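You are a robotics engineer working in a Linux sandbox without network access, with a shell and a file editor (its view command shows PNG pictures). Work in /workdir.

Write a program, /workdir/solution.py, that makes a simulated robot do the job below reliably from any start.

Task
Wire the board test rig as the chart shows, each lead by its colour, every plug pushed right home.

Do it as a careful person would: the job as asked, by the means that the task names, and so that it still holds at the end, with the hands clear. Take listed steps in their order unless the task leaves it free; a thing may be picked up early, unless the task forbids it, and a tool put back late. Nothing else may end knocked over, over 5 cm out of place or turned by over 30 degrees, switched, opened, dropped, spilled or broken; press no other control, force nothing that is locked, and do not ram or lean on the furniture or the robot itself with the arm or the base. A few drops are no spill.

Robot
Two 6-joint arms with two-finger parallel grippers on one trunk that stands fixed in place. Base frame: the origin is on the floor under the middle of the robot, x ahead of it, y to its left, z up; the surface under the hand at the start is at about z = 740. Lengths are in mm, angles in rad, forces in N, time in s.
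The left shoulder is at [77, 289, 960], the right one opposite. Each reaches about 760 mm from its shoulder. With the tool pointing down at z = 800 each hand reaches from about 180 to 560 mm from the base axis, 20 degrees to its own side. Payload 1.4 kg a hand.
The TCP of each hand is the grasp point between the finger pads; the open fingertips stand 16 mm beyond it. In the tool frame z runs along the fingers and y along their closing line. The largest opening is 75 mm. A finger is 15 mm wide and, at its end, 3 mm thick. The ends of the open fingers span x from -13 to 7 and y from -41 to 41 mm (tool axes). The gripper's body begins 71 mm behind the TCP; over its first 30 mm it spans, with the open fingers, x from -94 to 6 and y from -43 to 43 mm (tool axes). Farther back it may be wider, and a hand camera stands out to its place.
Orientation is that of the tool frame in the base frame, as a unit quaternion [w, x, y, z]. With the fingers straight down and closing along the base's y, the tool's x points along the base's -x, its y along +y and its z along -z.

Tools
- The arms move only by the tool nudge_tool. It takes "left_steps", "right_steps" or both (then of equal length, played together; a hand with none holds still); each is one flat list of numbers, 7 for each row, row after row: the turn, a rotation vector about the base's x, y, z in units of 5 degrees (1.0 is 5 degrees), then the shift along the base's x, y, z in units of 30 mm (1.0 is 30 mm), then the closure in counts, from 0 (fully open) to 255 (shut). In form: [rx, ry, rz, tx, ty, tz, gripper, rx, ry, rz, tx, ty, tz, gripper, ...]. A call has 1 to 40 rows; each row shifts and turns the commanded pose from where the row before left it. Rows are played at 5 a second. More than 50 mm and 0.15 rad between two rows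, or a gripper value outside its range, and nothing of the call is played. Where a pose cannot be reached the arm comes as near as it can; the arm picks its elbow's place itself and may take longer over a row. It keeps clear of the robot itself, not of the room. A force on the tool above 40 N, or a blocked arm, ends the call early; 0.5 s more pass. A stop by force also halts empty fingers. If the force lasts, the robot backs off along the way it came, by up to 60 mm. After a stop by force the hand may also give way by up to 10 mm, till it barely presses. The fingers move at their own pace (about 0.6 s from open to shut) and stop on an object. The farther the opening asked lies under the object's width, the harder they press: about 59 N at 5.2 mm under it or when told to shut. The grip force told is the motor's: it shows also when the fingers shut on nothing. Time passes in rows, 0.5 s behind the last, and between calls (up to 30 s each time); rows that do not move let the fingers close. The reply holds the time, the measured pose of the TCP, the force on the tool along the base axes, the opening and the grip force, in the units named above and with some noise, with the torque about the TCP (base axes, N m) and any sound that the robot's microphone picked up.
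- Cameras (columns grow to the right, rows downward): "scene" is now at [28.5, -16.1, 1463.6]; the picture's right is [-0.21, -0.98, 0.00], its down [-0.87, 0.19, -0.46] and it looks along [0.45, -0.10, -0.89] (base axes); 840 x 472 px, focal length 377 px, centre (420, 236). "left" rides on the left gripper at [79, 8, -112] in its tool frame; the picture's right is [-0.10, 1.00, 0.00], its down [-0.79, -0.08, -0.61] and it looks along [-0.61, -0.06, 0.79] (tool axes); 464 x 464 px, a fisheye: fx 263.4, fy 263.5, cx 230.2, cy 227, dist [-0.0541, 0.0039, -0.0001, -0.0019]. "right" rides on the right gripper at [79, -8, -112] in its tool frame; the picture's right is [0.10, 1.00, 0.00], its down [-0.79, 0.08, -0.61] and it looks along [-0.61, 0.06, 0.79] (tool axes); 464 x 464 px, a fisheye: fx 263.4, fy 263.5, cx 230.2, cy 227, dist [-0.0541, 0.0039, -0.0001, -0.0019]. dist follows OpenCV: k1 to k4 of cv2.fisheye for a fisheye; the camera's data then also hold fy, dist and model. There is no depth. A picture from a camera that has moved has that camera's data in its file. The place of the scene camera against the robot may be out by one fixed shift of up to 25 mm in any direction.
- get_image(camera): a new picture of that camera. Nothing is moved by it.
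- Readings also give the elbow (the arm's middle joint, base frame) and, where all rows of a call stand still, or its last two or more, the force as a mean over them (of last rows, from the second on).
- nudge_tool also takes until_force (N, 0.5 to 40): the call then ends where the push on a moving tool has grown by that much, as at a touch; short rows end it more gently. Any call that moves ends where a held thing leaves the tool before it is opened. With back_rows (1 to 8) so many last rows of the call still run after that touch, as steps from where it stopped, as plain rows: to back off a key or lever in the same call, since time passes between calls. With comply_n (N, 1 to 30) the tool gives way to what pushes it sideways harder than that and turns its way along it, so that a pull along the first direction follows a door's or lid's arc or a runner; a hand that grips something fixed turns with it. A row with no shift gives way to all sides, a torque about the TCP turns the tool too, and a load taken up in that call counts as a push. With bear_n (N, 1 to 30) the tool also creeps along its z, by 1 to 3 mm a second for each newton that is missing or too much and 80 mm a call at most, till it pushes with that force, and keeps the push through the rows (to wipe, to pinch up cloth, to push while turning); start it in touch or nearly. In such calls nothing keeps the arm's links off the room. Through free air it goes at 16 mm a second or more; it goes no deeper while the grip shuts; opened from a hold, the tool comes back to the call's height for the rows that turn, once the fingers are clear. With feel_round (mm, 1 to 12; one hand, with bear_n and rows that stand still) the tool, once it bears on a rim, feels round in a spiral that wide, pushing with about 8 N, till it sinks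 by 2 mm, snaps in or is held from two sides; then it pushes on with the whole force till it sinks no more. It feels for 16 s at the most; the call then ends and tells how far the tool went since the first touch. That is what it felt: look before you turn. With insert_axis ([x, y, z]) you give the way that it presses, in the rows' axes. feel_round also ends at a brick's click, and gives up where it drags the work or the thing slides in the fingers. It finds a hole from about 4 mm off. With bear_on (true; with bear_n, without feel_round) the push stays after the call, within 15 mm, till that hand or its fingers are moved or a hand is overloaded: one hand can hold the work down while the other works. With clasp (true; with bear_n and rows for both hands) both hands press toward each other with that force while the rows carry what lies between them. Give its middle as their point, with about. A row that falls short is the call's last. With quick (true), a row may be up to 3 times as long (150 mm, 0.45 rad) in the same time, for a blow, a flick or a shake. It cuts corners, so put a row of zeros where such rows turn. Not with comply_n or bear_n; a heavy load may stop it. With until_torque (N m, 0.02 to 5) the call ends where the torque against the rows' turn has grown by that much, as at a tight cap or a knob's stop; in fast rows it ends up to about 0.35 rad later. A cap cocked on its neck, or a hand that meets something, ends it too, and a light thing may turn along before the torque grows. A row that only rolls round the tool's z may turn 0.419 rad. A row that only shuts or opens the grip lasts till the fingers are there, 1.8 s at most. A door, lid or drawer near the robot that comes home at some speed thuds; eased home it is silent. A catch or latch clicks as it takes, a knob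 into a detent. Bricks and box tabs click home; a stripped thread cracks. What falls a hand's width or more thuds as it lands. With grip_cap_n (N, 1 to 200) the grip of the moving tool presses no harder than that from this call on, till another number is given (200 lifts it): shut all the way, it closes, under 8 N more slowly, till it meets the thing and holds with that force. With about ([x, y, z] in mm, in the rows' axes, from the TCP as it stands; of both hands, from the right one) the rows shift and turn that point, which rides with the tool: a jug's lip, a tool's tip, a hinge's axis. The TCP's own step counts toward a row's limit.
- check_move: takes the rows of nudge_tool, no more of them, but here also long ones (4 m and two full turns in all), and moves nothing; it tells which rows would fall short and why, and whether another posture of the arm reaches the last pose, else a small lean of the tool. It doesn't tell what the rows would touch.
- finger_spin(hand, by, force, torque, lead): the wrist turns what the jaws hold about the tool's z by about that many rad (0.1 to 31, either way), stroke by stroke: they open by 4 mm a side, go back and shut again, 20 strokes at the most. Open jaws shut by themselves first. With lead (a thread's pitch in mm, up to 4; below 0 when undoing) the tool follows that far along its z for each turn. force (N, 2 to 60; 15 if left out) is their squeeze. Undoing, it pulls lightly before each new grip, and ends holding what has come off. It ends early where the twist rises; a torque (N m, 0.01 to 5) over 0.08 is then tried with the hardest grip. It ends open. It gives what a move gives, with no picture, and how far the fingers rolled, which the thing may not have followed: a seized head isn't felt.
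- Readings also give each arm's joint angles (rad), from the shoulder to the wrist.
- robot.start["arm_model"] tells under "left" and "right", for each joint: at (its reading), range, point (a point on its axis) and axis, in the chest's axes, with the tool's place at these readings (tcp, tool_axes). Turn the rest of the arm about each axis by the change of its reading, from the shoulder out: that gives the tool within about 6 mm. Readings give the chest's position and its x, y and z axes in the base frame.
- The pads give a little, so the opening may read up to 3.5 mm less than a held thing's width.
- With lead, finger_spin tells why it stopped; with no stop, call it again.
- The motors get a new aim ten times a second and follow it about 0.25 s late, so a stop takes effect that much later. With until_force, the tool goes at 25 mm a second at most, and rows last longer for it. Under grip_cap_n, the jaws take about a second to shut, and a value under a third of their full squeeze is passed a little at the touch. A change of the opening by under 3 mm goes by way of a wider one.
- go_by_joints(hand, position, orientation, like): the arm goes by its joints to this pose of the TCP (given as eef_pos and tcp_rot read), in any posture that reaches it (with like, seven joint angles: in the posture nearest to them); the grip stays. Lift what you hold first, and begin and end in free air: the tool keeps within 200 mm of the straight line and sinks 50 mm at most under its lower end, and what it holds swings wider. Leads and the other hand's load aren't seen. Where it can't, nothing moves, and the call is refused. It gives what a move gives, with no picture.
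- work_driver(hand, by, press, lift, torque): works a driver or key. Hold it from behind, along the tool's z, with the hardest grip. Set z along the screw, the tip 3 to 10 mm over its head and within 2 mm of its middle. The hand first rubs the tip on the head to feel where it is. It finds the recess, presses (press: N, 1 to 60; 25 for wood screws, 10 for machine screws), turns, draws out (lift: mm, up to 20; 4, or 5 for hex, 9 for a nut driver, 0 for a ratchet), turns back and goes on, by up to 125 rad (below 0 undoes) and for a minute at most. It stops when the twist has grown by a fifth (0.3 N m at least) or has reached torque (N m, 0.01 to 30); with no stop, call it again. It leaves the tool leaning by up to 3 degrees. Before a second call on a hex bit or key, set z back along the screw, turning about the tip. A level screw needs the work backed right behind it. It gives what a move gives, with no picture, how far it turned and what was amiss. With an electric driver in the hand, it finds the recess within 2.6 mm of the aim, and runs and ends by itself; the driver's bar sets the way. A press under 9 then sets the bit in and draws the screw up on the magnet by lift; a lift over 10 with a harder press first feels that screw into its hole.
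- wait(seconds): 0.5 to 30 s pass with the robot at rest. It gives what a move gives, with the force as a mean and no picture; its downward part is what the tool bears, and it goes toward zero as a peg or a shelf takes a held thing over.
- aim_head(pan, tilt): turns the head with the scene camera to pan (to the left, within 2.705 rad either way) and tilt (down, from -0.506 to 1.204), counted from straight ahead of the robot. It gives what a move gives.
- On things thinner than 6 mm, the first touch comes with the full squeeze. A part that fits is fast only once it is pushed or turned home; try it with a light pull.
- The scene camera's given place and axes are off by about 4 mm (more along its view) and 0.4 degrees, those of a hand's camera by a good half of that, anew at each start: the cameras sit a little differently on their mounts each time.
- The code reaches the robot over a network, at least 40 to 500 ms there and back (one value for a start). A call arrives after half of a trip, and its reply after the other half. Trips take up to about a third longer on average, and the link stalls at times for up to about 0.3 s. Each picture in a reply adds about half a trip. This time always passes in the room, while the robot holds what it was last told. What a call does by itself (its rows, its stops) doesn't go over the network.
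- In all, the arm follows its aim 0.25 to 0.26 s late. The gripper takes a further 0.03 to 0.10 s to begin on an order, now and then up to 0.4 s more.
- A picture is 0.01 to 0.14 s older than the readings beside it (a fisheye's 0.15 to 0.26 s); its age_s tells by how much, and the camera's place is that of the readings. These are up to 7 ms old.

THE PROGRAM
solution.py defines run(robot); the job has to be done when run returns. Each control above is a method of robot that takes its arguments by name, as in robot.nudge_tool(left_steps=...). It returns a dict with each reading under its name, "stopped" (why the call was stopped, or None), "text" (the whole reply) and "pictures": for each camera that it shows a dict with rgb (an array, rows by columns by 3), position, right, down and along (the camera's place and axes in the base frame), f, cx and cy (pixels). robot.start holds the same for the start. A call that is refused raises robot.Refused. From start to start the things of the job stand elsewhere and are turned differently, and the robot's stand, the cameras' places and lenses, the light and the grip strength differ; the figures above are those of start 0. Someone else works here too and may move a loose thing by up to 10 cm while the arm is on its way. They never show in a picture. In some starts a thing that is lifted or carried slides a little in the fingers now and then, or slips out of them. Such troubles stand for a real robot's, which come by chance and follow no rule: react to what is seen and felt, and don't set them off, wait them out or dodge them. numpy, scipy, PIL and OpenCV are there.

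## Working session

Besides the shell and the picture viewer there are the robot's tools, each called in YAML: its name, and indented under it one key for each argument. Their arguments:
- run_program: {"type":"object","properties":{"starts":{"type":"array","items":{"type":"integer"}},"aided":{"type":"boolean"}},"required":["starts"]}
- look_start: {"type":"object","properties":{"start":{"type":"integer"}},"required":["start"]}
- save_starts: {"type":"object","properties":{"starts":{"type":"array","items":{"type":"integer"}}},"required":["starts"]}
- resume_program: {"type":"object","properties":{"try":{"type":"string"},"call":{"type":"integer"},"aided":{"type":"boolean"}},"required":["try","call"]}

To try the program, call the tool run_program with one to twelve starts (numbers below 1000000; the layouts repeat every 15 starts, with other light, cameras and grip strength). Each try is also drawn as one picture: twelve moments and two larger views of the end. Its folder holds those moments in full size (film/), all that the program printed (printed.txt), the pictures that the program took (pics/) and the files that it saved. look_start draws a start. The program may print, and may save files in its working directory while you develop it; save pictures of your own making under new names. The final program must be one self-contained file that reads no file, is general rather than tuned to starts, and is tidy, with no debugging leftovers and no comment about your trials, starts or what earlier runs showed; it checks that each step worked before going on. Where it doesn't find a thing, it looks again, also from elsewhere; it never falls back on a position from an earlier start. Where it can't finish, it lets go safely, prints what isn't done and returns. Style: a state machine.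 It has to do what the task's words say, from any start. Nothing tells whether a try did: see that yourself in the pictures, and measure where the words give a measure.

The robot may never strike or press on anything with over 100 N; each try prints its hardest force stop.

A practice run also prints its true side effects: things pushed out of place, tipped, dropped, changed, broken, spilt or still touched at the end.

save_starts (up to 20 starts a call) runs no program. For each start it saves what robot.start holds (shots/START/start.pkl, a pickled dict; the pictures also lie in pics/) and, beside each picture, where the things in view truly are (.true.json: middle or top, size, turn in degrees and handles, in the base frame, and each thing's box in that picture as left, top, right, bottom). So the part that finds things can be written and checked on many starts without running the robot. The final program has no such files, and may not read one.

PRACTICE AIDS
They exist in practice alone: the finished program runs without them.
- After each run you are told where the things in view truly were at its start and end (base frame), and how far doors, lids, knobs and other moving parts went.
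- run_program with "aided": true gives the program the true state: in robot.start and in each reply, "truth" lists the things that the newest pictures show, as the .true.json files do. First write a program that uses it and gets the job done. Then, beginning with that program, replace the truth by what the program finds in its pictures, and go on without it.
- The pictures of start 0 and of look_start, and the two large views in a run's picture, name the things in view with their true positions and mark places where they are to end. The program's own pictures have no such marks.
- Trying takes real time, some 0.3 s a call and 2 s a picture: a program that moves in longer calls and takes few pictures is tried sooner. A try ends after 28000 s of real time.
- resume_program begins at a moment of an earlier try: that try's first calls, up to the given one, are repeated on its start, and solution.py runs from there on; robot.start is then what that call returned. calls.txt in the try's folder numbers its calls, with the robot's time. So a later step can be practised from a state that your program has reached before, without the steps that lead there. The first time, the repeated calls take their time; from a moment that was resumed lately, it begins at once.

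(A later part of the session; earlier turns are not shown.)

```bash
cd /workdir; cat src/a_head.py src/b_geom.py; cat dev/lib.py dev/t12.py dev/mk.sh dev/final.sh dev/ed.py
```

```text
"""Wire the board test rig as its chart shows.

Everything is planned in the rig's frame: x into the front panels, y to the left along them,
z up from the bench, origin under the PHONE port.  Lengths are in mm, angles in rad.
The arms' readings are some degrees off, so each hand picture is registered to the panels,
and that gives the hand's true pose.
"""
from collections import Counter, namedtuple
from functools import cache
from itertools import islice, product

import cv2
import numpy as np
from scipy import ndimage
from scipy.linalg import block_diag
from scipy.spatial.transform import Rotation

BENCH_Z = 740.0
HANDS = ("left", "right")
X, Y, Z = np.eye(3)


# ---------------------------------------------------------------- poses and cameras

def turn(rotvec):
    return Rotation.from_rotvec(rotvec).as_matrix()


def unit(v):
    return v / (np.linalg.norm(v, axis=-1, keepdims=True) + 1e-12)


def variances(*spreads):
    return np.diag(np.square(spreads))


def wrap(angle):
    return (angle + np.pi) % (2 * np.pi) - np.pi


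class Pose:
    """A rigid placement: the axes as the columns of R, the origin at p."""

    def __init__(self, R, p):
        self.R, self.p = np.asarray(R, float), np.asarray(p, float)

    def __matmul__(self, other):
        return Pose(self.R @ other.R, self.R @ other.p + self.p)

    def __call__(self, points):
        return np.asarray(points, float) @ self.R.T + self.p

    def inv(self):
        return Pose(self.R.T, -self.R.T @ self.p)

    def moved(self, step):
        """Turned about its own origin by step[:3] and shifted by step[3:6], in the outer axes."""
        return Pose(turn(step[:3]) @ self.R, self.p + step[3:6])

    def shifted(self, shift):
        return Pose(self.R, self.p + shift)

    def step_to(self, other):
        return np.r_[Rotation.from_matrix(other.R @ self.R.T).as_rotvec(), other.p - self.p]


ORIGIN = Pose(np.eye(3), np.zeros(3))


class View:
    """A picture with its lens and its camera's pose."""

    def __init__(self, picture):
        self.rgb = np.asarray(picture["rgb"])[..., :3].astype(np.float32)
        self.smooth = cv2.GaussianBlur(self.rgb, (0, 0), 0.7)
        self.focal = np.array([picture["f"], picture.get("fy", picture["f"])])
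        self.centre = np.array([picture["cx"], picture["cy"]])
        self.fisheye = picture.get("dist") if picture.get("model") == "fisheye" else None
        axes = np.array([picture[k] for k in ("right", "down", "along")]).T
        self.told = Pose(Rotation.from_matrix(axes).as_matrix(), picture["position"])
        self.pose = self.told
        self.size = np.array(self.rgb.shape[1::-1])
        self.hidden = np.zeros(self.rgb.shape[:2], bool)

    def bend(self, angle):
        k, a = self.fisheye, np.minimum(angle * angle, 1.7)
        return 1 + a * (k[0] + a * (k[1] + a * (k[2] + a * k[3])))

    def project(self, points, pose=None):
        pose = pose or self.pose
        q = (np.asarray(points, float) - pose.p) @ pose.R
        if self.fisheye is None:
            return self.centre + self.focal * q[..., :2] / np.maximum(q[..., 2:], 1e-3)
        r = np.hypot(q[..., 0], q[..., 1]) + 1e-9
        angle = np.arctan2(r, q[..., 2])
        return self.centre + self.focal * q[..., :2] * (angle * self.bend(angle) / r)[..., None]

    def rays(self, pixels):
        flat = (np.asarray(pixels, float) - self.centre) / self.focal
        r = np.linalg.norm(flat, axis=-1, keepdims=True) + 1e-9
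        angle = np.arctan(r) if self.fisheye is None else r
        for _ in range(0 if self.fisheye is None else 6):
            angle = r / self.bend(angle)
        return np.concatenate([flat * np.sin(angle) / r, np.cos(angle)], -1) @ self.pose.R.T

    def on_level(self, pixels, height):
        """Where the pixels' rays meet a level plane."""
        rays = self.rays(pixels)
        return self.pose.p + rays * (height - self.pose.p[2]) / np.minimum(rays[..., 2:], -1e-3)

    def sample(self, image, pixels, mode=cv2.INTER_LINEAR):
        pixels = np.clip(pixels, -1e4, 1e4).astype(np.float32)
        if pixels.ndim == 2:
            return self.sample(image, pixels[:, None], mode)[:, 0]
        return cv2.remap(image, pixels[..., 0], pixels[..., 1], mode, borderMode=cv2.BORDER_REPLICATE)

    def sees(self, pixels):
        inside = ((pixels > 3) & (pixels < self.size - 4)).all(-1)
        at = np.clip(pixels, 0, self.size - 1).astype(int)
        return inside & ~self.hidden[at[..., 1], at[..., 0]]

    def cover(self, parts, margin, pose=None):
        """The pixels that the convex parts cover, widened by the margin."""
        pose = pose or self.pose
        mask = np.zeros(self.rgb.shape[:2], np.uint8)
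        for part in parts:
            part = np.asarray(part, float)
            part = part[(part - pose.p) @ pose.R[:, 2] > 5]
            if len(part) > 2:
                outline = np.clip(self.project(part, pose), -5000, 5000).round().astype(np.int32)
                cv2.fillConvexPoly(mask, cv2.convexHull(outline), 1)
        return cv2.dilate(mask, disc(margin)) > 0


def disc(radius):
    return cv2.getStructuringElement(cv2.MORPH_ELLIPSE, (2 * radius + 1, 2 * radius + 1))


def tones(rgb):
    """Brightness, redness and blueness on a log scale, so that shade changes only the first."""
    log = np.log(np.asarray(rgb, np.float32) + 15)
    return np.stack([0.6 * log.mean(-1), log[..., 0] - log[..., 1], log[..., 2] - log[..., 1]], -1)


def search_best(score, spread, rounds=8, tries=120):
    """Cross-entropy search for the step, of about the given spread, that scores highest."""
    rng = np.random.default_rng(0)
    spread = np.asarray(spread, float)
    mean, width = np.zeros(len(spread)), np.ones(len(spread))
    for _ in range(rounds):
        steps = mean + width * rng.standard_normal((tries, len(spread)))
        scores = np.array([score(s * spread) for s in steps]) - 0.004 * (steps ** 2).sum(1)
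        best = steps[np.argsort(-scores)[:tries // 10]]
        mean, width = best.mean(0), 0.7 * best.std(0) + 0.3 * width
    return mean * spread


def find_edges(view, image, pixels, normals, steps, reach):
    """Along each normal, the offset and strength of the sharpest change of the image in the sense of the step."""
    along = np.arange(-reach - 1, reach + 1.01, 0.5)
    lines = pixels[:, None] + along[:, None] * normals[:, None]
    aside = (normals[:, ::-1] * [-1, 1])[:, None]
    profile = sum(view.sample(image, lines + k * aside, cv2.INTER_CUBIC) for k in (-1, 0, 1)) / 3
    change = np.atleast_3d(profile[:, 2:] - profile[:, :-2])
    match = np.einsum("nsc,nc->ns", change, unit(steps))
    row, k = np.arange(len(pixels)), match[:, 1:-1].argmax(1) + 1
    before, peak, after = match[row, k - 1], match[row, k], match[row, k + 1]
    found = (peak >= np.maximum(before, after)) & (peak > 0.6 * np.linalg.norm(change[row, k], axis=1))
    return along[1:-1][k] + 0.25 * (before - after) / np.minimum(before - 2 * peak + after, -1e-6), peak * found


def outline(view, parts, pose, spacing=1.5):
    """Points on the outline of convex parts, in the parts' own frame, and the outward normals in the picture."""
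    hulls = []
    for part in parts:
        pixels = view.project(pose(part)).astype(np.float32)
        order = cv2.convexHull(pixels, returnPoints=False)[:, 0]
        hulls.append((part[order], pixels[order]))
    points, normals = [], []
    for corners, pixels in hulls:
        corners, sides = np.vstack([corners, corners[:1]]), np.roll(pixels, -1, 0) - pixels
        ends = np.r_[0, np.cumsum(np.linalg.norm(sides, axis=1))]
        for at in np.arange(spacing / 2, ends[-1], spacing):
            k = np.searchsorted(ends, at, "right") - 1
            share = (at - ends[k]) / (ends[k + 1] - ends[k])
            pixel = [float(v) for v in pixels[k] + share * sides[k]]
            if all(cv2.pointPolygonTest(other, pixel, True) < -1.5 for _, other in hulls if other is not pixels):
                points.append(corners[k] + share * (corners[k + 1] - corners[k]))
                normals.append(unit(sides[k])[::-1] * [1, -1])
    return np.array(points).reshape(-1, 3), np.array(normals).reshape(-1, 2)


Fit = namedtuple("Fit", "pose covariance share")


def fit_outline(view, image, parts, guess, covariance, wanted, start=None, reaches=(4, 3, 2, 2)):
    """The pose at which the parts' outline lies where the image falls off.  The covariance is that of the guess,
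    in its own axes, and wanted picks the points of the outline that count."""
    prior = np.linalg.inv(block_diag(covariance, 0.6 ** 2))
    total = np.r_[ORIGIN.step_to(guess.inv() @ (start or guess)), 0]
    for reach in reaches:
        pose = guess @ ORIGIN.moved(total)
        points, normals = outline(view, parts, pose)
        pixels = view.project(pose(points))
        keep = view.sees(pixels) & wanted(points)
        if keep.sum() < 12:
            return Fit(pose, covariance, 0.0)
        points, normals, pixels = points[keep], normals[keep], pixels[keep]
        offsets, strength = find_edges(view, image, pixels, normals, -np.ones((len(points), 1)), reach)
        nudged = [guess @ ORIGIN.moved(total[:6] + 1e-4 * e) for e in np.eye(6)]
        slopes = [((view.project(other(points)) - pixels) * normals).sum(1) / 1e-4 for other in nudged]
        slopes = np.stack(slopes + [np.ones(len(points))], 1)  # the last unknown: blur widens or thins the outline
        found, sigma = strength > 2, 0.2 + 0.05 * reach + 1.5 / np.maximum(strength, 1)
        step, total[6] = np.zeros(7), 0
        for k in range(10):
            misfit = (slopes @ step - offsets) / sigma
            weights = found / (sigma * (1 + (misfit / max(1.7, 1.5 * reach * 0.75 ** k)) ** 2)) ** 2 / 3
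            information = slopes.T @ (weights[:, None] * slopes) + prior
            step = np.linalg.solve(information, slopes.T @ (weights * offsets) - prior @ total)
        total += step
    share = np.mean(found & (np.abs(slopes @ step - offsets) < 0.8))
    return Fit(guess @ ORIGIN.moved(total), np.linalg.inv(information)[:6, :6], share)
import glob,pickle,sys,time
src=''.join(open(f).read() for f in sorted(glob.glob('/workdir/src/*.py')))
def dbg(*a,**k):
    if VERBOSE: print(*a)
VERBOSE=False
exec(compile(src,'built','exec'),globals())
from mont import mont
np.set_printoptions(precision=2, suppress=True, linewidth=200)
def quat2R(q): return Rotation.from_quat([q[1],q[2],q[3],q[0]]).as_matrix()
def bgr(a,g=1): return (255*(np.clip(a,0,255)/255)**g).astype('u1')[...,::-1].copy()
def gparts(g):
    g=g/2
    parts=[np.array([(10,g+3,14),(10,g,14),(-5,g,17),(-50,g,-50),(10,g+22,-55),(10,g+22,-64),(10,g,-64),(-40,g+22,-70)])*[1,s,1] for s in (1,-1)]
    parts+=[np.array([(10,s*37,z) for s in (1,-1) for z in (-61,-90)]+[(10,0,-61)]),np.array([(10,s*20,z) for s in (1,-1) for z in (-80,-135)])]
    return parts
class Views(dict):
    def __getitem__(s,n):
        d=dict.__getitem__(s,n)
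        f,c,k=d['lens']; R,p=d['told']
        v=View(dict(rgb=d['rgb'],f=f[0],fy=f[1],cx=c[0],cy=c[1],dist=k,model='fisheye' if k is not None else None,right=R[:,0],down=R[:,1],along=R[:,2],position=p))
        v.pose=Pose(d['R'],d['p']); v.d=d; v.n=d['n']; v.registered=d['reg']
        if 'tool' in d:
            v.tool=Pose(*d['tool']); v.mount=v.tool.inv()@v.pose
            rows,columns=np.indices(v.hidden.shape); v.rim=np.hypot(columns-c[0],rows-c[1])>248; v.gripper=v.cover(gripper_parts(d['gap']),3,v.mount); v.hidden=v.rim|v.gripper
        return v
    def raw(s,n): return dict.__getitem__(s,n)
def load(run):
    L=pickle.load(open(f'/workdir/runs/{run}/log.pkl','rb'))
    return Views({d['n']:d for d in L['views']}),L
KINDS={'red':['barrel'],'black':['barrel'],'blue':['usb-a','usb-c'],'yellow':['jack']}
def crop(v,c,half=40,S=4,parts=(),g=.7,flip=True):
    c=np.round(c).astype(int); M=np.array([[S,0,S*(half-c[0])],[0,S,S*(half-c[1])]],float)
    im=cv2.warpAffine(bgr(v.rgb,g),M,(2*half*S,2*half*S),flags=cv2.INTER_CUBIC)
    for ps,pose,col in parts:
        pts,_=outline(v,ps,pose)
        for p in v.project(pose(pts))@M[:,:2].T+M[:,2]: cv2.circle(im,(int(p[0]*16),int(p[1]*16)),10,col,-1,cv2.LINE_AA,4)
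    return im[::-1,::-1].copy() if flip else im
def yawof(R): return np.degrees(np.arctan2(R[1,0],R[0,0]))
def ypr(R): return Rotation.from_matrix(R@TOOL_DOWN).as_euler('ZYX',degrees=True)*[1,-1,1]
def plot(x,y,c=None,title='',size=400):
    x,y=np.asarray(x,float),np.asarray(y,float); im=np.full((size,size,3),255,'u1')
    n=lambda v:(v-v.min())/(np.ptp(v)+1e-9)
    col=cv2.applyColorMap((255*n(np.asarray(c,float) if c is not None else x*0)).astype('u1')[:,None],cv2.COLORMAP_JET)[:,0]
    for a,b,k in zip(n(x),n(y),col): cv2.circle(im,(int(20+a*(size-40)),int(size-20-b*(size-50))),3,[int(v) for v in k],-1,cv2.LINE_AA)
    cv2.putText(im,f'{title} x[{x.min():.4g},{x.max():.4g}] y[{y.min():.4g},{y.max():.4g}]',(3,14),0,.4,(0,0,0),1,cv2.LINE_AA)
    return im
import glob,re,numpy as np
R=[]
for d in sorted(glob.glob('../runs/02[6-9]*')+glob.glob('../runs/03[0134]*')):
    try: L=open(d+'/dbg.txt').read().split('\n')
    except: continue
    for l in L:
        m=re.match(r'\s*(\d+)\s+\d+ calibrate (\w+) \[(.*)\] (\S+)',l)
        if m: R.append((float(m[4]),d.split('/')[-1],m[1],m[2],[float(x) for x in m[3].split()]))
R.sort(); print(len(R))
for r in R[:14]: print(r)
print(np.percentile([r[0] for r in R],[10,25,50,75]))
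for h in('left','right'):
    P=np.array([r[4] for r in R if r[3]==h and r[0]>.8]); print(h,P.mean(0).round(2),P.std(0).round(2),np.abs(P).max(0))
#!/bin/bash
# usage: mk.sh [run call [experiment]]
cd /workdir
cat src/*.py dev/harness.py > solution.py
if [ -n "$2" ]; then python3 -c "
import base64,pickle
c=pickle.load(open('runs/$1/cks.pkl','rb'))[$2]
print('import base64; CK=base64.b64decode(%r)'%base64.b64encode(pickle.dumps(($2,c))))" >> solution.py; fi
if [ -n "$3" ]; then cat dev/$3.py >> solution.py; fi
python3 -m py_compile solution.py
#!/bin/bash
cd /workdir
cat src/*.py | grep -vE '^\s*dbg\(' > solution.py
python3 -m py_compile solution.py && grep -nE 'dbg|ypr|_tb' solution.py
def sub(f,old,new):
    f='/workdir/src/'+{'a':'a_head','b':'b_geom','c':'c_rig','d':'d_plugs','e':'e_arm','f':'f_job'}[f]+'.py'
    s=open(f).read(); assert s.count(old)==1,(f,s.count(old),old[:70]); open(f,'w').write(s.replace(old,new))
def swap(f,first,last,new):
    f='/workdir/src/'+{'a':'a_head','b':'b_geom','c':'c_rig','d':'d_plugs','e':'e_arm','f':'f_job'}[f]+'.py'
    s=open(f).read(); assert s.count(first)==1,(f,s.count(first),first); i=s.index(first); j=s.index(last,i+1) if last else len(s)
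    open(f,'w').write(s[:i]+new+s[j:])
```

```bash
cd /workdir; sed -n 1,380p src/f_job.py
```

```text
# ---------------------------------------------------------------- grasps

WIRING = {  # as the chart shows, in the usual order of work
    "red": ("supply 4 V", "meter IN"),
    "yellow": ("tester AUDIO", "speaker IN"),
    "blue": ("programmer PHONE", "tester DATA"),
    "black": ("tester POWER", "meter OUT"),
}
SIDE_ROOM = 8.0  # between each open finger and the plug
HOVER = 7.0  # between the pin and the panel while it is aimed
CARRY_Z = 56.0  # takes a plug over those that are in
SPARES = (1, 0.5, 0)  # how much of the wished-for room is left round the gripper at a port
PARKS = {"left": [(200, 400, 1000), (220, 350, 1000), (240, 300, 1000)], "right": [(200, -400, 1000)]}

# The pitch leans the gripper back, so that the fingers clear the panels; the pads grip that far behind the front of
# the plug's body.  The twist and the roll are those of the hand against the lying plug.
Grasp = namedtuple("Grasp", "pitch pads twist roll", defaults=(0.0, 0.0))
Plan = namedtuple("Plan", "plug port arm grasp direct")
PLUGGING_GRASPS = [Grasp(np.radians(pitch), pads) for pitch, pads in ((39, 17), (44, 17), (34, 21), (30, 24), (27, 26))]
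MOVING_GRASPS = [Grasp(np.radians(pitch), 17) for pitch in (39, 22, 5)]
USUAL_GRASP = PLUGGING_GRASPS[0]
ATTITUDES = [heading(np.radians(skew), 0, np.radians(roll)) for roll, skew in
             ((0, 0), (15, 0), (-15, 0), (27, 0), (-27, 0), (36, 0), (-36, 0), (0, 4), (0, -4), (36, 4), (-36, -4))]


def variants(grasps, most_roll):
    """The grasps with twists and rolls, the plainest first."""
    turned = [grasp._replace(twist=np.radians(twist), roll=np.radians(roll)) for grasp in grasps
              for twist in (0, -12, 12, -24, 24, -36, 36) for roll in range(-most_roll, most_roll + 1, 12)]
    return sorted(turned, key=lambda g: abs(g.pitch - USUAL_GRASP.pitch) + abs(g.twist) + 2 * abs(g.roll))


def grasp_pose(plug, grasp):
    """The tool's pose for this grasp, with the fingertips just above the plug's underside, and the opening."""
    shape = SHAPES[plug.kind]
    gap = shape.width / abs(np.cos(grasp.twist)) + 2 * SIDE_ROOM + 14 * abs(np.tan(grasp.twist))
    axes = heading(yaw_of(plug.pose), np.arcsin(plug.pose.R[2, 0])) @ heading(grasp.twist, 0, grasp.roll)
    pads = plug.pose(-grasp.pads * X)
    tool = Pose(axes @ heading(0, grasp.pitch) @ TOOL_DOWN, pads + axes @ [-8, 0, 12])
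    lowest = tool(np.vstack(fingertips(gap)))[:, 2].min()
    return tool.shifted((pads[2] - shape.height / 2 + 0.8 - lowest) * Z), gap


def hold_of(kind, grasp=USUAL_GRASP):
    """Where a plug lies in the tool's frame once the fingers have lined it up."""
    return grasp_pose(Plug(None, kind, ORIGIN), Grasp(grasp.pitch, grasp.pads))[0].inv()


def clear_of(tool, gap, taken, margin=3.0):
    """Whether the gripper can come down to this pose without touching bench, boxes or the plugs in these ports."""
    skin = gripper_skin(gap)
    x, y, z = tool(skin).T
    if z[skin[:, 2] < -60].min() < margin:
        return False
    for box in BOXES.values():
        if ((x > -margin) & (x < box.depth + margin) & (abs(y - box.y) < box.width / 2 + margin)
                & (z < box.height + margin)).any():
            return False
    for port in (PORTS[name] for name in taken):
        if ((x > -45) & (abs(y - port.y) < SHAPES[port.kind].width / 2 + 2) & (z < PORT_Z + 8)).any():
            return False
    return True


def pin_at(port, depth, attitude):
    """A plug's pose with the tip of its pin on the port's axis, that deep in."""
    return Pose(attitude, port_pose(port, depth).p - SHAPES[PORTS[port].kind].pin * attitude[:, 0])


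def seats_for(arm, port, hold, spares, drawn=None):
    """The plug's poses in the port, the least rolled and skewed first, at which the arm can push it home from being
    drawn back that far."""
    shape = SHAPES[PORTS[port].kind]
    drawn = shape.pin + HOVER if drawn is None else drawn
    for spare, attitude in product(spares, ATTITUDES):
        seat, upright = pin_at(port, shape.pin, attitude), attitude[2, 2] > 0.999
        tool = seat @ hold.inv()
        if ((upright or shape.round) and (upright and not spare or clear_of(tool, shape.width, (), 3 * spare))
                and arm.reaches(tool)
                and arm.may_go(tool.shifted([20, 0, 80]), tool, tool.shifted(-(drawn + 2 + 10 * spare) * X))):
            yield seat


def routes(start, port, attitude):
    """Ways for a held plug, over those that are in already, to just before its port; the roomiest first."""
    rolled = heading(yaw_of(start)) @ attitude
    for stand_off in (HOVER + 15, HOVER + 3, HOVER):
        before = pin_at(port, -min(stand_off, 2 * HOVER), attitude)
        above = pin_at(port, -stand_off, attitude).shifted((CARRY_Z - PORT_Z) * Z)
        back = min(start.p[0], above.p[0])
        for R, x in ((start.R, back), (rolled, back), (rolled, (back + above.p[0]) / 2), (rolled, above.p[0])):
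            yield Pose(R, [x, start.p[1], CARRY_Z]), above, before


def upward(tool):
    """The way up along which the fingers come off what lies between them."""
    return unit(Z - tool.R[2, 1] * tool.R[:, 1])


def comes_down_to(arm, tool):
    return arm.reaches(tool) and arm.reaches(tool.shifted(40 * Z))


def plan_grasp(plug, port, arms, taken, shift):
    """The plainest grasp from which a hand can put the plug into its port, else one to move it with.
    The shift takes the pads back along the plug."""
    refused = {arm: [] for arm in arms}

    def worth_asking(arm, grasp):
        return all(abs(grasp.pitch - other.pitch) + abs(grasp.twist - other.twist) > 0.1 for other in refused[arm])

    @cache
    def plugs_in(arm, pitch, pads, spare):
        return any(seats_for(arm, port, hold_of(plug.kind, Grasp(pitch, pads)), [spare]))

    forward = variants(MOVING_GRASPS, 24)
    backward = [grasp._replace(twist=grasp.twist + np.pi) for grasp in forward]
    plugging = variants(PLUGGING_GRASPS, 12)
    for grasps, spare in [(plugging, spare) for spare in SPARES] + [(forward + backward, None)]:
        for grasp in grasps:
            grasp = grasp._replace(pads=min(grasp.pads + shift, 26))
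            tool, gap = grasp_pose(plug, grasp)
            faces_panels = np.cos(yaw_of(plug.pose) + grasp.twist) > 0.35
            for arm in arms if faces_panels and clear_of(tool, gap, taken) else ():
                if (worth_asking(arm, grasp) and comes_down_to(arm, tool)
                        and (spare is None or plugs_in(arm, grasp.pitch, grasp.pads, spare))):
                    if arm.may_go(tool.shifted([-6, 0, 85]), tool, tool.shifted(-8 * X)):
                        return Plan(plug, port, arm, grasp, spare is not None)
                    refused[arm].append(grasp)
    return None


def hanging_part(ports):
    """Points on the bench over which a lead hangs in the air when it is in these two ports."""
    first, second = (PORTS[port].y for port in ports)
    angles = np.linspace(0, np.pi, 400)
    x = -np.sqrt((180 ** 2 - (0.55 * (first - second)) ** 2) * np.abs(np.sin(angles)))
    return np.stack([x, (first + second + (first - second) * np.cos(angles)) / 2, 0 * x], 1)[x > -135]


def way_in(plug, paths):
    """For a plug under one of these cables, the sideways offset at which shut fingers get past it; else None."""
    for path in paths:
        along, aside, _ = plug.pose.inv()(path).T
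        over = (along > -30) & (along < 6) & (np.abs(aside) < SHAPES[plug.kind].width / 2 + SIDE_ROOM + 6)
        if over.any():
            cable = aside[over].mean()
            outward = np.sign(cable - aside.mean())
            return (cable + 14 * (outward if cable * outward < 8 else -outward)) * plug.pose.R[:, 1]
    return None


def plug_parts(kind, pose):
    shape = SHAPES[kind]
    return [pose(part) for part in (shape.body, shape.relief, shape.stub)]


def in_row(first, last, count):
    """Steps for Arm.press that lead evenly from one advance and force to another."""
    return list(np.linspace(first, last, count + 1)[1:])


def best_aim(misses):
    """Where, sideways and up, the hole most likely is for a pin that has met the panel at these places."""
    places = np.mgrid[-4:4.1:0.5, -5:5.1:0.5].reshape(2, -1).T
    chance = np.exp(-0.5 * np.sum((places / [1.0, 1.5]) ** 2, 1))
    for miss in misses:
        chance *= 1 - 0.9 * np.exp(-(np.linalg.norm(places - miss, axis=1) / 1.5) ** 4)
    return places[chance.argmax()]


# ---------------------------------------------------------------- the job

TOUCH_FORCE, PUSH_FORCES, HOME_FORCE = 7.5, (13.0, 17.0, 22.0), 16.0
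FLUSH = {"barrel": 0.6, "jack": 0.4, "usb-a": 1.6, "usb-c": 1.6}  # how far off the panel a plug that is home may seem
AMPLE_ROOM = 12.0  # between a plug and another lead's cable
ROUNDS_A_LEAD, DOUBT_A_GRASP, REGRIPS_A_PORT, TROUBLES = 14, 8, 4, 8
OVERLOOKS = ((45, 22), (20, 30), (70, 30), (110, 36), (10, 10), (-15, 15))  # how far back, and the pitch in degrees
PAD_SHIFTS = (0, 0, 5, -4)  # tried in turn where a grasp fails


class Job:
    """The state machine.  Each state is a method that checks its own result and returns the next state."""

    def __init__(self, robot):
        self.robot = robot
        self.arms = [Arm(robot, hand) for hand in HANDS]
        self.rig = None  # the rig's pose in the base frame
        self.head_to_rig = ORIGIN  # takes the head camera's told pose to its true one in the rig's frame
        self.taken = {}  # port: colour of the plug in it
        self.latched = set()  # the taken ports whose plug was heard to snap in
        self.home = set()  # the latched ports whose plug is seen to be right home
        self.inspected = set()
        self.rounds, self.regrips, self.failed_grasps = Counter(), Counter(), Counter()
        self.colour = self.plan = None
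        self.hold = None  # the held plug's pose in the tool's frame
        self.attitude = self.hover = None
        self.forget_misses()

    def run(self):
        state, troubles = self.find_rig, 0
        while state:
            dbg("state", state.__name__, job=self)
            try:
                state = state()
            except Exception as trouble:
                dbg("CRASH", _tb.format_exc())
                troubles += 1
                print(f"Trouble in {state.__name__}: {trouble}")
                state = self.recover if troubles <= TROUBLES else self.finish if troubles == TROUBLES + 1 else None
        missing = [f"{colour} lead in {port}" for colour, ports in WIRING.items()
                   for port in ports if port not in self.home]
        print("Not done: " + ", ".join(missing) if missing else "All leads are plugged in and home.")

    # -- helpers

    @property
    def arm(self):
        return self.plan.arm

    @property
    def shape(self):
        return SHAPES[self.plan.plug.kind]

    @property
    def held(self):
        """The held plug's pose in the rig's frame."""
        return self.arm.pose @ self.hold

    @property
    def tip(self):
        """The tip of the held plug's pin, from the middle of its port."""
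        return self.held(self.shape.pin * X) - port_pose(self.plan.port).p

    def pin_is_in(self, depth, aside):
        """Whether the pin's tip is at least that deep, but no deeper than can be, and that near the port's axis."""
        return depth < self.tip[0] < self.shape.pin + 4 and np.linalg.norm(self.tip[1:]) < aside

    def open_ports(self, colour):
        return [port for port in WIRING[colour] if port not in self.taken]

    def plugged_parts(self, but=None):
        return [part for port in self.taken if port != but for part in plug_parts(PORTS[port].kind, port_pose(port))]

    def nearer_first(self, point):
        return self.arms if self.rig(point)[1] > 0 else self.arms[::-1]

    def look(self, arm=None):
        parts = self.plugged_parts()
        if self.hold:
            parts += plug_parts(self.plan.plug.kind, self.held)
        return (arm or self.arm).look(parts)

    def rise(self, arm):
        if self.rig and arm.pose.p[2] < 100:
            arm.go(arm.pose.shifted((120 - arm.pose.p[2]) * Z), stride=20)

    def park(self, but=None):
        for arm in self.arms:
            parks = [Pose(TOOL_DOWN, place) for place in PARKS[arm.hand]]
            park = next((park for park in parks if self.rig and arm.reaches(self.rig.inv() @ park)), parks[-1])
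            if arm is not but and np.linalg.norm(arm.read.p - park.p) > 30:
                self.rise(arm)
                arm.set_gap(FULL_OPENING)
                if arm.move([park], stride=40):
                    arm.move([Pose(TOOL_DOWN, (arm.read.p + park.p) / 2 + [60, 0, 30]), park], stride=40)

    def head_view(self):
        view = View(self.robot.get_image(camera="scene")["pictures"]["scene"])
        view.pose = self.head_to_rig @ view.told
        return view

    def visit(self, arm, poses):
        """Bring the open hand to the first of these poses that it can reach, with the other one out of the way."""
        for pose in filter(arm.reaches, poses):
            self.park(but=arm)
            self.rise(arm)
            arm.set_gap(FULL_OPENING)
            if arm.may_go(pose):
                return not arm.go(pose, stride=40)
        return False

    def view_from_above(self, arm, place, yaw=0.0):
        """Bring the hand to where its camera overlooks this place on the bench."""
        poses = [Pose(heading(turned, np.radians(pitch)) @ TOOL_DOWN, [*place[:2], 120] - back * heading(turned)[:, 0])
                 for turned in (np.clip(yaw, -0.6, 0.6), 0, -0.6, 0.6) for back, pitch in OVERLOOKS]
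        return self.visit(arm, poses)

    def lying_plugs(self, view, colour, near=None):
        view.hidden = view.hidden | view.cover(self.plugged_parts(), 2)
        ports = self.open_ports(colour)
        kinds = sorted({PORTS[port].kind for port in ports})
        plugs = find_plugs(view, colour, kinds, near, 180)[:len(ports)]
        dbg("plugs", colour, *[f"[{p.kind} {p.pose.p[:2].round()} {np.degrees(yaw_of(p.pose)):.0f} {p.score:.2f}]" for p in plugs], view=view, draw=[((SHAPES[p.kind].body,), p.pose) for p in plugs])
        return plugs

    def leads_to_do(self):
        """The leads with an open port that are still worth a try; one that is begun comes alone."""
        colours = [colour for colour in WIRING if self.open_ports(colour) and self.rounds[colour] < ROUNDS_A_LEAD]
        begun = [colour for colour in colours if len(self.open_ports(colour)) == 1 and self.rounds[colour] < 6]
        return begun[:1] or colours

    def hanging_cables(self):
        return [hanging_part(ports) for colour, ports in WIRING.items() if not self.open_ports(colour)]

    def choose(self, plugs):
        """Match the plugs with the open ports, left with left, and plan for the first that can be grasped."""
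        ports = sorted(self.open_ports(self.colour), key=lambda port: -PORTS[port].y)
        if len(plugs) == 2:
            way = plugs[0].pose.R[:, 1] + plugs[1].pose.R[:, 1]
            plugs = sorted(plugs, key=lambda plug: -middle(plug) @ way)
        kinds, wanted = [plug.kind for plug in plugs], [PORTS[port].kind for port in ports]
        if kinds == wanted[::-1] != wanted or len(plugs) == 1 and kinds[0] != wanted[0]:
            ports = ports[::-1]

        def rank(pair):
            """An end waits if it has failed twice or would be carried over the other one."""
            port = pair[1]
            outward = np.sign(2 * PORTS[port].y - sum(PORTS[name].y for name in ports))
            others = [middle(plug)[1] for plug in plugs if plug is not pair[0]]
            room = min((outward * (PORTS[port].y - y) for y in others), default=0)
            return self.failed_grasps[port] // 2, -min(room, 40), WIRING[self.colour].index(port)

        plans = []
        for plug, port in sorted(zip(plugs, ports), key=rank):
            arms = self.nearer_first((middle(plug) + 2 * port_pose(port).p) / 3)
            shift = PAD_SHIFTS[self.failed_grasps[port] % len(PAD_SHIFTS)]
            plans.append(plan_grasp(plug._replace(kind=PORTS[port].kind), port, arms, self.taken, shift))
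            if plans[-1] and plans[-1].direct:
                return plans[-1]
        return next(filter(None, plans), None)

    def grips(self, kind):
        return -3.2 < self.arm.gap - SHAPES[kind].width < 0.3

    def fit_hold(self, view, spreads):
        """Fit the plug in the fingers anew, and search wider if it seems to have slid.  Gives the share that fits."""
        arm, kind, pose = self.arm, self.plan.plug.kind, view.pose
        view.hidden = view.rim | other_leads(view, self.colour, 3)
        view.pose = arm.mount
        if self.colour == "black":
            view.hidden |= view.cover(fingertips(arm.gap), 1)
        fit = fit_plug(view, self.colour, kind, self.hold, variances(*spreads))
        wide = variances(0.01, 0.15, 0.02, 3, 0.4, 3)
        starts = [self.hold @ Pose(turn(pitch * Y), up * Z) for pitch in (0, -0.2, 0.2) for up in (0, -3, 3)]
        fits = [fit_plug(view, self.colour, kind, self.hold, wide, start) for start in starts]
        slid = max(fits, key=lambda other: other.share)
        dbg("hold", ORIGIN.step_to(self.hold.inv() @ fit.pose) * [57, 57, 57, 1, 1, 1], fit.share, "wide", (ORIGIN.step_to(self.hold.inv() @ slid.pose) * [57, 57, 57, 1, 1, 1])[[1, 3, 5]], slid.share, view=view, draw=((self.shape.body, self.shape.relief), slid.pose if slid.share > max(0.5, fit.share + 0.15) else fit.pose))
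        if slid.share > max(0.5, fit.share + 0.15) and (self.colour != "black" or self.doubt in (2, 4)):
            fit = slid
        if fit.share > 0.4:
            self.hold = fit.pose
        view.pose = pose
        return fit.share

    def let_go(self):
        """Open the fingers a little and lift them off the plug."""
        arm = self.arm
        self.hold = None
        arm.grip(self.shape.width + 2 * SIDE_ROOM)
        clear = arm.pose.shifted(20 * upward(arm.pose) - 2 * X)
        arm.go(clear, clear.shifted([-5, 0, 30]), stride=10)

    def forget_misses(self):
        self.misses, self.drift = [], np.zeros(2)
        self.doubt = 0  # grows with each miss, till the plug is laid down and grasped anew

    def shove(self, before, force):
        """From where the held plug stands, push it into its port with a force that rises to this."""
        arm, tip, way = self.arm, self.hold(self.shape.pin * X), 0.7 * max(-self.held.p[0], 0)
        arm.aim = Pose(arm.aim.R, arm.read(tip) - arm.aim.R @ tip)
        arm.press(tip, in_row((0, before), (way, force), 7) + [(way, force)] * 2)

    def give_up_grasp(self):
        self.failed_grasps[self.plan.port] += 1
        self.let_go()
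        return self.next_lead
```

```bash
cd /workdir; sed -n 381,760p src/f_job.py
```

```text
    def judge_seat(self, arm, port):
        """Look at a port from just above it, and note whether its plug is home.  Gives how far that stands out."""
        view = self.look(arm)
        view.hidden = view.hidden | view.cover(self.plugged_parts(but=port), 1)
        out = standing_out(view, port, self.taken[port]) if view.registered else None
        self.home.discard(port)
        if port in self.latched and out is not None and out < FLUSH[PORTS[port].kind] + 1.5 * bool(self.regrips[port]):
            self.home.add(port)
        return out

    # -- states

    def find_rig(self):
        self.park()
        pan, tilt = self.robot.start["head pan, tilt"]
        for aside, up in ((0, 0), (0.4, 0.1), (-0.4, 0.1), (0.9, 0.1), (-0.9, 0.1), (0, 0.3)):
            if aside or up:
                self.robot.aim_head(pan=pan + aside, tilt=tilt - up)
            view = self.head_view()
            head = locate_rig(view)
            if head:
                self.head_to_rig = head @ view.told.inv()
                rig = self.head_to_rig.inv()
                self.rig = Pose(heading(yaw_of(rig)), [*rig.p[:2], BENCH_Z])
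                for arm in self.arms:
                    arm.rig = self.rig
                return self.next_lead
        return self.finish

    def next_lead(self):
        if not self.leads_to_do():
            return self.inspect
        self.inspected.clear()
        return self.survey

    def survey(self):
        """Find the leads from the head, with the arms out of the way, and pick the one that is least in a tangle."""
        self.park()
        view = self.head_view()
        plugs = {colour: self.lying_plugs(view, colour) for colour in self.leads_to_do()}

        def room(colour):
            """From its plugs to the other leads, and from their plugs to where it will hang."""
            path = hanging_part(WIRING[colour])
            others = [plug for other in plugs if other != colour for plug in plugs[other]]
            rooms = ([room_beside(view, plug) for plug in plugs[colour]]
                     + [np.linalg.norm(path - middle(plug), axis=1).min() for plug in others])
            dbg("room", colour, np.array(rooms).round())
            return min(rooms + [AMPLE_ROOM]) - 2 * list(WIRING).index(colour) - 3 * self.rounds[colour]

        self.colour = max(plugs, key=room)
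        self.rounds[self.colour] += 1
        self.plan = self.choose(plugs[self.colour])
        return self.calibrate if self.plan else self.scan

    def scan(self):
        """Look for the lead with the hands, all round its port."""
        y = PORTS[self.open_ports(self.colour)[0]].y
        for place in np.array([(-60, y, 0), (-170, y, 0), (-90, y - 160, 0), (-90, y + 160, 0)], float):
            arm = next((arm for arm in self.nearer_first(place) if self.view_from_above(arm, place)), None)
            self.plan = self.choose(self.lying_plugs(self.look(arm), self.colour)) if arm else None
            if self.plan:
                return self.calibrate
        return self.next_lead

    def calibrate(self):
        """Before a hand's first grasp, find its camera's place on it."""
        arm, y = self.arm, middle(self.plan.plug)[1]
        for x, aside in ((-130, 0), (-150, -40), (-120, 40), (-160, -90), (-160, 90)):
            poses = [Pose(heading(yaw) @ TOOL_DOWN, [x, y + aside, 85]) for yaw in (0, -0.6, 0.6)]
            if not arm.calibrated and self.visit(arm, poses):
                arm.calibrate()
        return self.sight

    def sight(self):
        """Find the plug again from the hand; it may have been moved meanwhile."""
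        for _ in range(3):
            arm, before = self.arm, self.plan.plug
            if not self.view_from_above(arm, middle(before), yaw_of(before.pose)):
                self.park(but=arm)
                arm.go(grasp_pose(before, self.plan.grasp)[0].shifted(60 * Z), stride=30)
            view = self.look()
            plan = self.choose(self.lying_plugs(view, self.colour, middle(before))) if view.registered else None
            if plan is None:
                return self.lost
            self.plan = plan
            if plan.arm is not arm and not plan.arm.calibrated:
                return self.calibrate
            if plan.arm is arm and np.linalg.norm(middle(plan.plug) - middle(before)) < 70:
                self.plan = plan._replace(plug=track_plug(view, plan.plug) or plan.plug)
                return self.approach
        return self.next_lead

    def lost(self):
        """The hand didn't find the plug: look again from the head and, now and then, with the hands."""
        self.rounds[self.colour] += 1
        rounds = self.rounds[self.colour]
        return self.scan if rounds % 4 == 0 and rounds < ROUNDS_A_LEAD else self.next_lead

    def approach(self):
        """Come down over the plug.  Where a cable hangs over it, pass that with shut fingers and push it aside."""
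        arm = self.arm
        dbg("plan", arm.hand, self.plan.port, np.degrees([self.plan.grasp.pitch, *self.plan.grasp[2:]]), self.plan.grasp.pads, self.plan.direct)
        tool, gap = grasp_pose(self.plan.plug, self.plan.grasp)
        aside = way_in(self.plan.plug, self.hanging_cables())
        if aside is None:
            back = 0 if clear_of(tool, gap, (), 12) else 9
            arm.set_gap(gap)
            arm.go(tool.shifted([-6 - back, 0, 85]), tool.shifted([-back, 0, 24]), stride=20)
            return self.straddle
        dbg("part", aside)
        low = tool.shifted((self.shape.height + 1.5) * Z)
        arm.set_gap(1.0)
        arm.go(low.shifted(aside + [-6, 0, 70]), low.shifted(aside + 26 * Z), stride=20)
        for height in (10, 0):
            self.look()
            arm.creep(low.shifted(aside + height * Z))
        self.look()
        arm.set_gap(gap - 2 * SIDE_ROOM + 6)
        arm.creep(low)
        return self.straddle

    def straddle(self):
        """Lower the open fingers to either side of the plug, following it in the pictures."""
        arm, plug, grasp = self.arm, self.plan.plug, self.plan.grasp
        gap = grasp_pose(plug, grasp)[1]
        snug = gap - 2 * SIDE_ROOM + 2.5
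        narrow = self.failed_grasps[self.plan.port] > 0
        for attempt in range(4):
            view = self.look()
            plug = track_plug(view, plug)
            if plug is None:
                return self.give_up_grasp()
            dbg("beside", room_beside(view, plug), gap)
            narrow |= attempt == 0 and room_beside(view, plug) < gap / 2 + 3
            tool = grasp_pose(plug, grasp)[0]
            arm.set_gap(gap if not narrow else snug if self.shape.round else snug + 3.5)
            arm.creep(tool.shifted(16 * Z))
            self.look()
            if narrow:  # slide down the plug's sides, to keep off a lead that runs beside it
                arm.creep(tool.shifted((self.shape.height - 4.5) * Z))
                arm.grip(snug)
                self.look()
            for hop in (0, 0 if narrow else 8):
                arm.creep(tool, hop=hop)
                plug = track_plug(self.look(), plug)
                if plug is None:
                    return self.give_up_grasp()
                tool = grasp_pose(plug, grasp)[0]
                along, aside, up = (arm.pose.p - tool.p) @ heading(yaw_of(plug.pose))
                dbg("down", along, aside, up, narrow)
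                if abs(along) < 3 and abs(aside) < 4 and up < 1.8 or up > 5:
                    break
            self.plan = self.plan._replace(plug=plug)
            if abs(along) < 3 and abs(aside) < 4 and up < (3.0 if narrow else 2.2):
                break
            narrow = up >= 2.2 and not narrow
            arm.go(arm.pose.shifted(20 * Z), stride=10)
        else:
            return self.give_up_grasp()
        return self.grip

    def grip(self):
        """Shut the fingers; the opening tells which plug they hold."""
        arm, plug = self.arm, self.plan.plug
        lying = arm.pose.inv() @ plug.pose
        arm.grip(0)
        dbg("gap", arm.gap)
        ports = [port for port in (self.plan.port, *self.open_ports(self.colour)) if self.grips(PORTS[port].kind)]
        if not ports:
            return self.give_up_grasp()
        self.plan = self.plan._replace(port=ports[0], plug=plug._replace(kind=PORTS[ports[0]].kind))
        along, across, pads = unit(lying.R[:, 0] * [1, 0, 1]), Y * np.sign(lying.R[1, 1]), self.plan.grasp.pads
        front = lying(-pads * X) * [1, 0, 1] + pads * along
        self.hold = Pose(np.stack([along, across, np.cross(along, across)], 1), front)
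        self.forget_misses()
        self.fit_hold(self.look(), (0.01, 0.02, 0.03, 1.5, 0.5, 0.5))
        way, aside = self.held.R[:, 0] * [1, 1, 0], way_in(plug, self.hanging_cables())
        drawn = arm.pose.shifted(14 * Z - 22 * way + (0 if aside is None else aside))  # out from under any cable
        arm.go(drawn if way[0] > 0 and arm.reaches(drawn) and arm.may_go(drawn) else arm.pose.shifted(14 * Z), stride=8)
        if not self.grips(self.plan.plug.kind):
            return self.give_up_grasp()
        self.fit_hold(self.look(), (0.01, 0.02, 0.01, 0.5, 0.3, 0.5))
        return self.carry if self.plan.direct else self.lay_down

    def carry(self):
        """Take the plug to just before its port."""
        arm, port = self.arm, self.plan.port
        for seat in islice(seats_for(arm, port, self.hold, SPARES), 4):
            for route in routes(self.held, port, seat.R):
                poses = [pose @ self.hold.inv() for pose in route]
                if arm.may_go(*poses):
                    self.attitude = seat.R
                    dbg("attitude", ypr(self.attitude @ TOOL_DOWN))
                    arm.go(*poses, stride=14)
                    return self.aim
        return self.lay_down

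    def aim(self):
        """Line the pin up with the hole."""
        arm, port = self.arm, self.plan.port
        if not self.grips(self.plan.plug.kind):
            return self.give_up_grasp()
        self.fit_hold(self.look(), (0.01, 0.02, 0.01, 0.5, 0.3, 0.5))
        entered = pin_at(port, 4, self.attitude) @ self.hold.inv()
        if self.doubt >= DOUBT_A_GRASP or not (clear_of(entered, arm.gap, (), 0) and arm.reaches(entered)):
            return self.lay_down
        wanted = np.r_[-HOVER, best_aim(self.misses) - self.drift]
        goal = pin_at(port, 0, self.attitude).shifted(wanted) @ self.hold.inv()
        for gain in (1, 0.8, 0.7, 0.7, 0.7):
            trouble = arm.creep(goal, gain)
            seen = self.look().registered
            off = self.tip - wanted
            if not self.grips(self.plan.plug.kind):
                return self.give_up_grasp()
            if trouble or seen and np.abs(off[1:]).max() < 0.8 and abs(off[0]) < 2.5:
                break
        dbg("off", off, gain)
        if not seen or np.linalg.norm(off) > 6:
            self.doubt += 3
            return self.carry
        self.hover = arm.aim = arm.aim.shifted(self.rig.R @ (off * [0, -0.6, -0.6]))
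        return self.touch

    def touch(self):
        """Go forward and press lightly; the pin enters the hole or meets the panel beside it."""
        arm, way = self.arm, 1.5 - self.tip[0]
        arm.snapped = False
        steps = in_row((0, 0), (way, 0), 10) + in_row((way, 0), (way + 1.5, 3.5), 7)
        arm.press(self.hold(self.shape.pin * X), steps + in_row(steps[-1], (way + 1.5, TOUCH_FORCE), 6))
        self.look()
        tip = self.tip
        dbg("tip", tip, "aim", best_aim(self.misses))
        if not self.grips(self.plan.plug.kind):
            return self.give_up_grasp()
        if arm.snapped:
            return self.press_home
        return self.push if self.pin_is_in(2.0, 3.5) or self.pin_is_in(0.5, 1.3) else self.back_off

    def back_off(self):
        """After a miss, draw back, and allow for how the arm strayed on its way in."""
        tip = self.tip
        self.drift += 0.6 * np.clip(tip[1:] - best_aim(self.misses), -3, 3)
        self.misses.append(tip[1:])
        self.doubt += 1 if tip[0] < 4 else 4  # a pin that seems to be in the panel isn't held as was thought
        self.arm.move([self.arm.aim, self.hover], stride=12)
        return self.aim

    def push(self):
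        """Push harder and harder until the plug snaps in."""
        arm = self.arm
        for before, force in zip((TOUCH_FORCE, *PUSH_FORCES), PUSH_FORCES):
            self.shove(before, force)
            if not arm.snapped:
                self.fit_hold(self.look(), (0.01, 0.02, 0.01, 1.0, 0.3, 0.5))
                dbg("pushed", force, self.tip, arm.snapped)
            if arm.snapped:
                return self.press_home
            if not (self.pin_is_in(2.3, 1.4 + 0.1 * self.tip[0]) or self.plan.port in self.taken):
                return self.back_off
        return self.release

    def press_home(self):
        """The snap comes a little before the end of the way, so push once more."""
        self.shove(TOUCH_FORCE, HOME_FORCE)
        return self.release

    def release(self):
        """Let go of the plug in its port and see how it sits."""
        arm, port = self.arm, self.plan.port
        out = -self.held.p[0]
        arm.move([arm.read], stride=20)
        self.taken[port] = self.colour
        self.let_go()
        if arm.snapped:
            self.latched.add(port)
        seen = self.judge_seat(arm, port)
        return self.after_seat(arm, port, out if seen is None else seen)

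    def after_seat(self, arm, port, out):
        """Plan to grip the plug once more, unless it is home."""
        if port in self.home or self.regrips[port] >= REGRIPS_A_PORT:
            return self.next_lead
        self.regrips[port] += 1
        self.colour, kind = self.taken[port], PORTS[port].kind
        out = np.clip(out, 0, SHAPES[kind].pin)
        for spare, grasp in product(SPARES, PLUGGING_GRASPS):
            grasp = grasp._replace(pads=min(grasp.pads + 3, 26))
            for seat in seats_for(arm, port, hold_of(kind, grasp), [spare], out + 2):
                self.plan = Plan(Plug(self.colour, kind, seat.shifted(-out * X)), port, arm, grasp, True)
                return self.regrip
        return self.next_lead

    def regrip(self):
        """Grip a plug that stands in its port, to push it right home or, if that was of no use, to put it in anew."""
        arm, plug, port = self.arm, self.plan.plug, self.plan.port
        tool = plug.pose @ hold_of(plug.kind, self.plan.grasp).inv()
        arm.set_gap(self.shape.width + 2 * SIDE_ROOM)
        arm.go(tool.shifted(24 * upward(tool) - 4 * X), stride=12)
        for up, back in ((16, 3), (0, 1), (0, 0)):
            self.look()
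            arm.creep(tool.shifted(up * upward(tool) - back * X))
        self.look()
        self.hold = arm.pose.inv() @ plug.pose
        arm.snapped = False
        arm.grip(0)
        dbg("regrip gap", arm.gap)
        if arm.gap < 3:
            del self.taken[port]
            self.latched.discard(port)
            return self.give_up_grasp()
        if not self.grips(plug.kind):
            return self.release
        self.fit_hold(self.look(), (0.01, 0.05, 0.02, 2.0, 0.5, 1.0))
        if port in self.latched or arm.snapped:
            return self.press_home
        if self.regrips[port] != 2:
            return self.push
        del self.taken[port]
        self.forget_misses()
        arm.go(arm.pose.shifted(-(self.shape.pin + 20) * X), stride=6)
        return self.carry

    def lay_down(self):
        """Put the plug on the bench, turned towards its port, where a hand can take it for plugging."""
        arm, plug, port, start = self.arm, self.plan.plug, self.plan.port, self.held
        hold = hold_of(plug.kind)
        pluggers = [other for other in self.arms if other.reaches(port_pose(port) @ hold.inv())] or self.arms
        y, turned = PORTS[port].y, yaw_of(start)
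        spots = [(x, y + aside, yaw) for x in (-50, -80, -120, -170) for aside in (0, -30, 30, -70, 70, -130, 130)
                 for yaw in np.radians(np.arange(-120, 121, 30)) if abs(wrap(yaw - turned)) < 2.2
                 and all(abs(y + aside - PORTS[other].y) > 25 for other in self.taken)]
        spots.sort(key=lambda spot: np.hypot(spot[0] + 80, spot[1] - y) + 100 * abs(spot[2]))
        raised = Pose(start.R, [min(start.p[0], -self.shape.pin - HOVER), start.p[1], CARRY_Z])
        goal, tries = Pose(start.R, [*raised.p[:2], self.shape.height / 2]), 0
        for lying in (self.shape.lying(*spot) for spot in spots):
            tool = lying @ self.hold.inv()
            if (tries < 25 and clear_of(tool, 2 * SIDE_ROOM + self.shape.width, self.taken) and comes_down_to(arm, tool)
                    and any(comes_down_to(other, lying @ hold.inv()) for other in pluggers)):
                if arm.may_go(raised @ self.hold.inv(), tool.shifted(50 * Z), tool, tool.shifted(-12 * X)):
                    goal = lying
                    break
                tries += 1
        dbg("lay", goal.p, np.degrees(yaw_of(goal)))
        arm.go(*(pose @ self.hold.inv() for pose in (raised, goal.shifted(50 * Z), goal.shifted(16 * Z))), stride=14)
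        self.look()
        arm.creep(goal.shifted(Z) @ self.hold.inv())
        self.let_go()
        return self.next_lead

    def inspect(self):
        """At the end, look at each plug once more."""
        for port in sorted(set(self.taken) - self.inspected, key=lambda port: -PORTS[port].y):
            self.inspected.add(port)
            kind, seat = PORTS[port].kind, port_pose(port)
            poses = [(seat @ hold_of(kind, grasp).inv()).shifted([-12, 0, 55]) for grasp in PLUGGING_GRASPS]
            for arm in self.nearer_first(seat.p):
                if self.visit(arm, poses):
                    out = self.judge_seat(arm, port)
                    if port not in self.home:
                        return self.after_seat(arm, port, 2.0 if out is None else out)
                    break
        return self.finish

    def recover(self):
        """After a refused call or a failed reckoning, free the hand and go on."""
        return self.find_rig if self.rig is None else self.lay_down if self.hold else self.next_lead

    def finish(self):
        if self.hold:
            self.let_go()
        self.park()
        return None


def run(robot):
    Job(robot).run()
```

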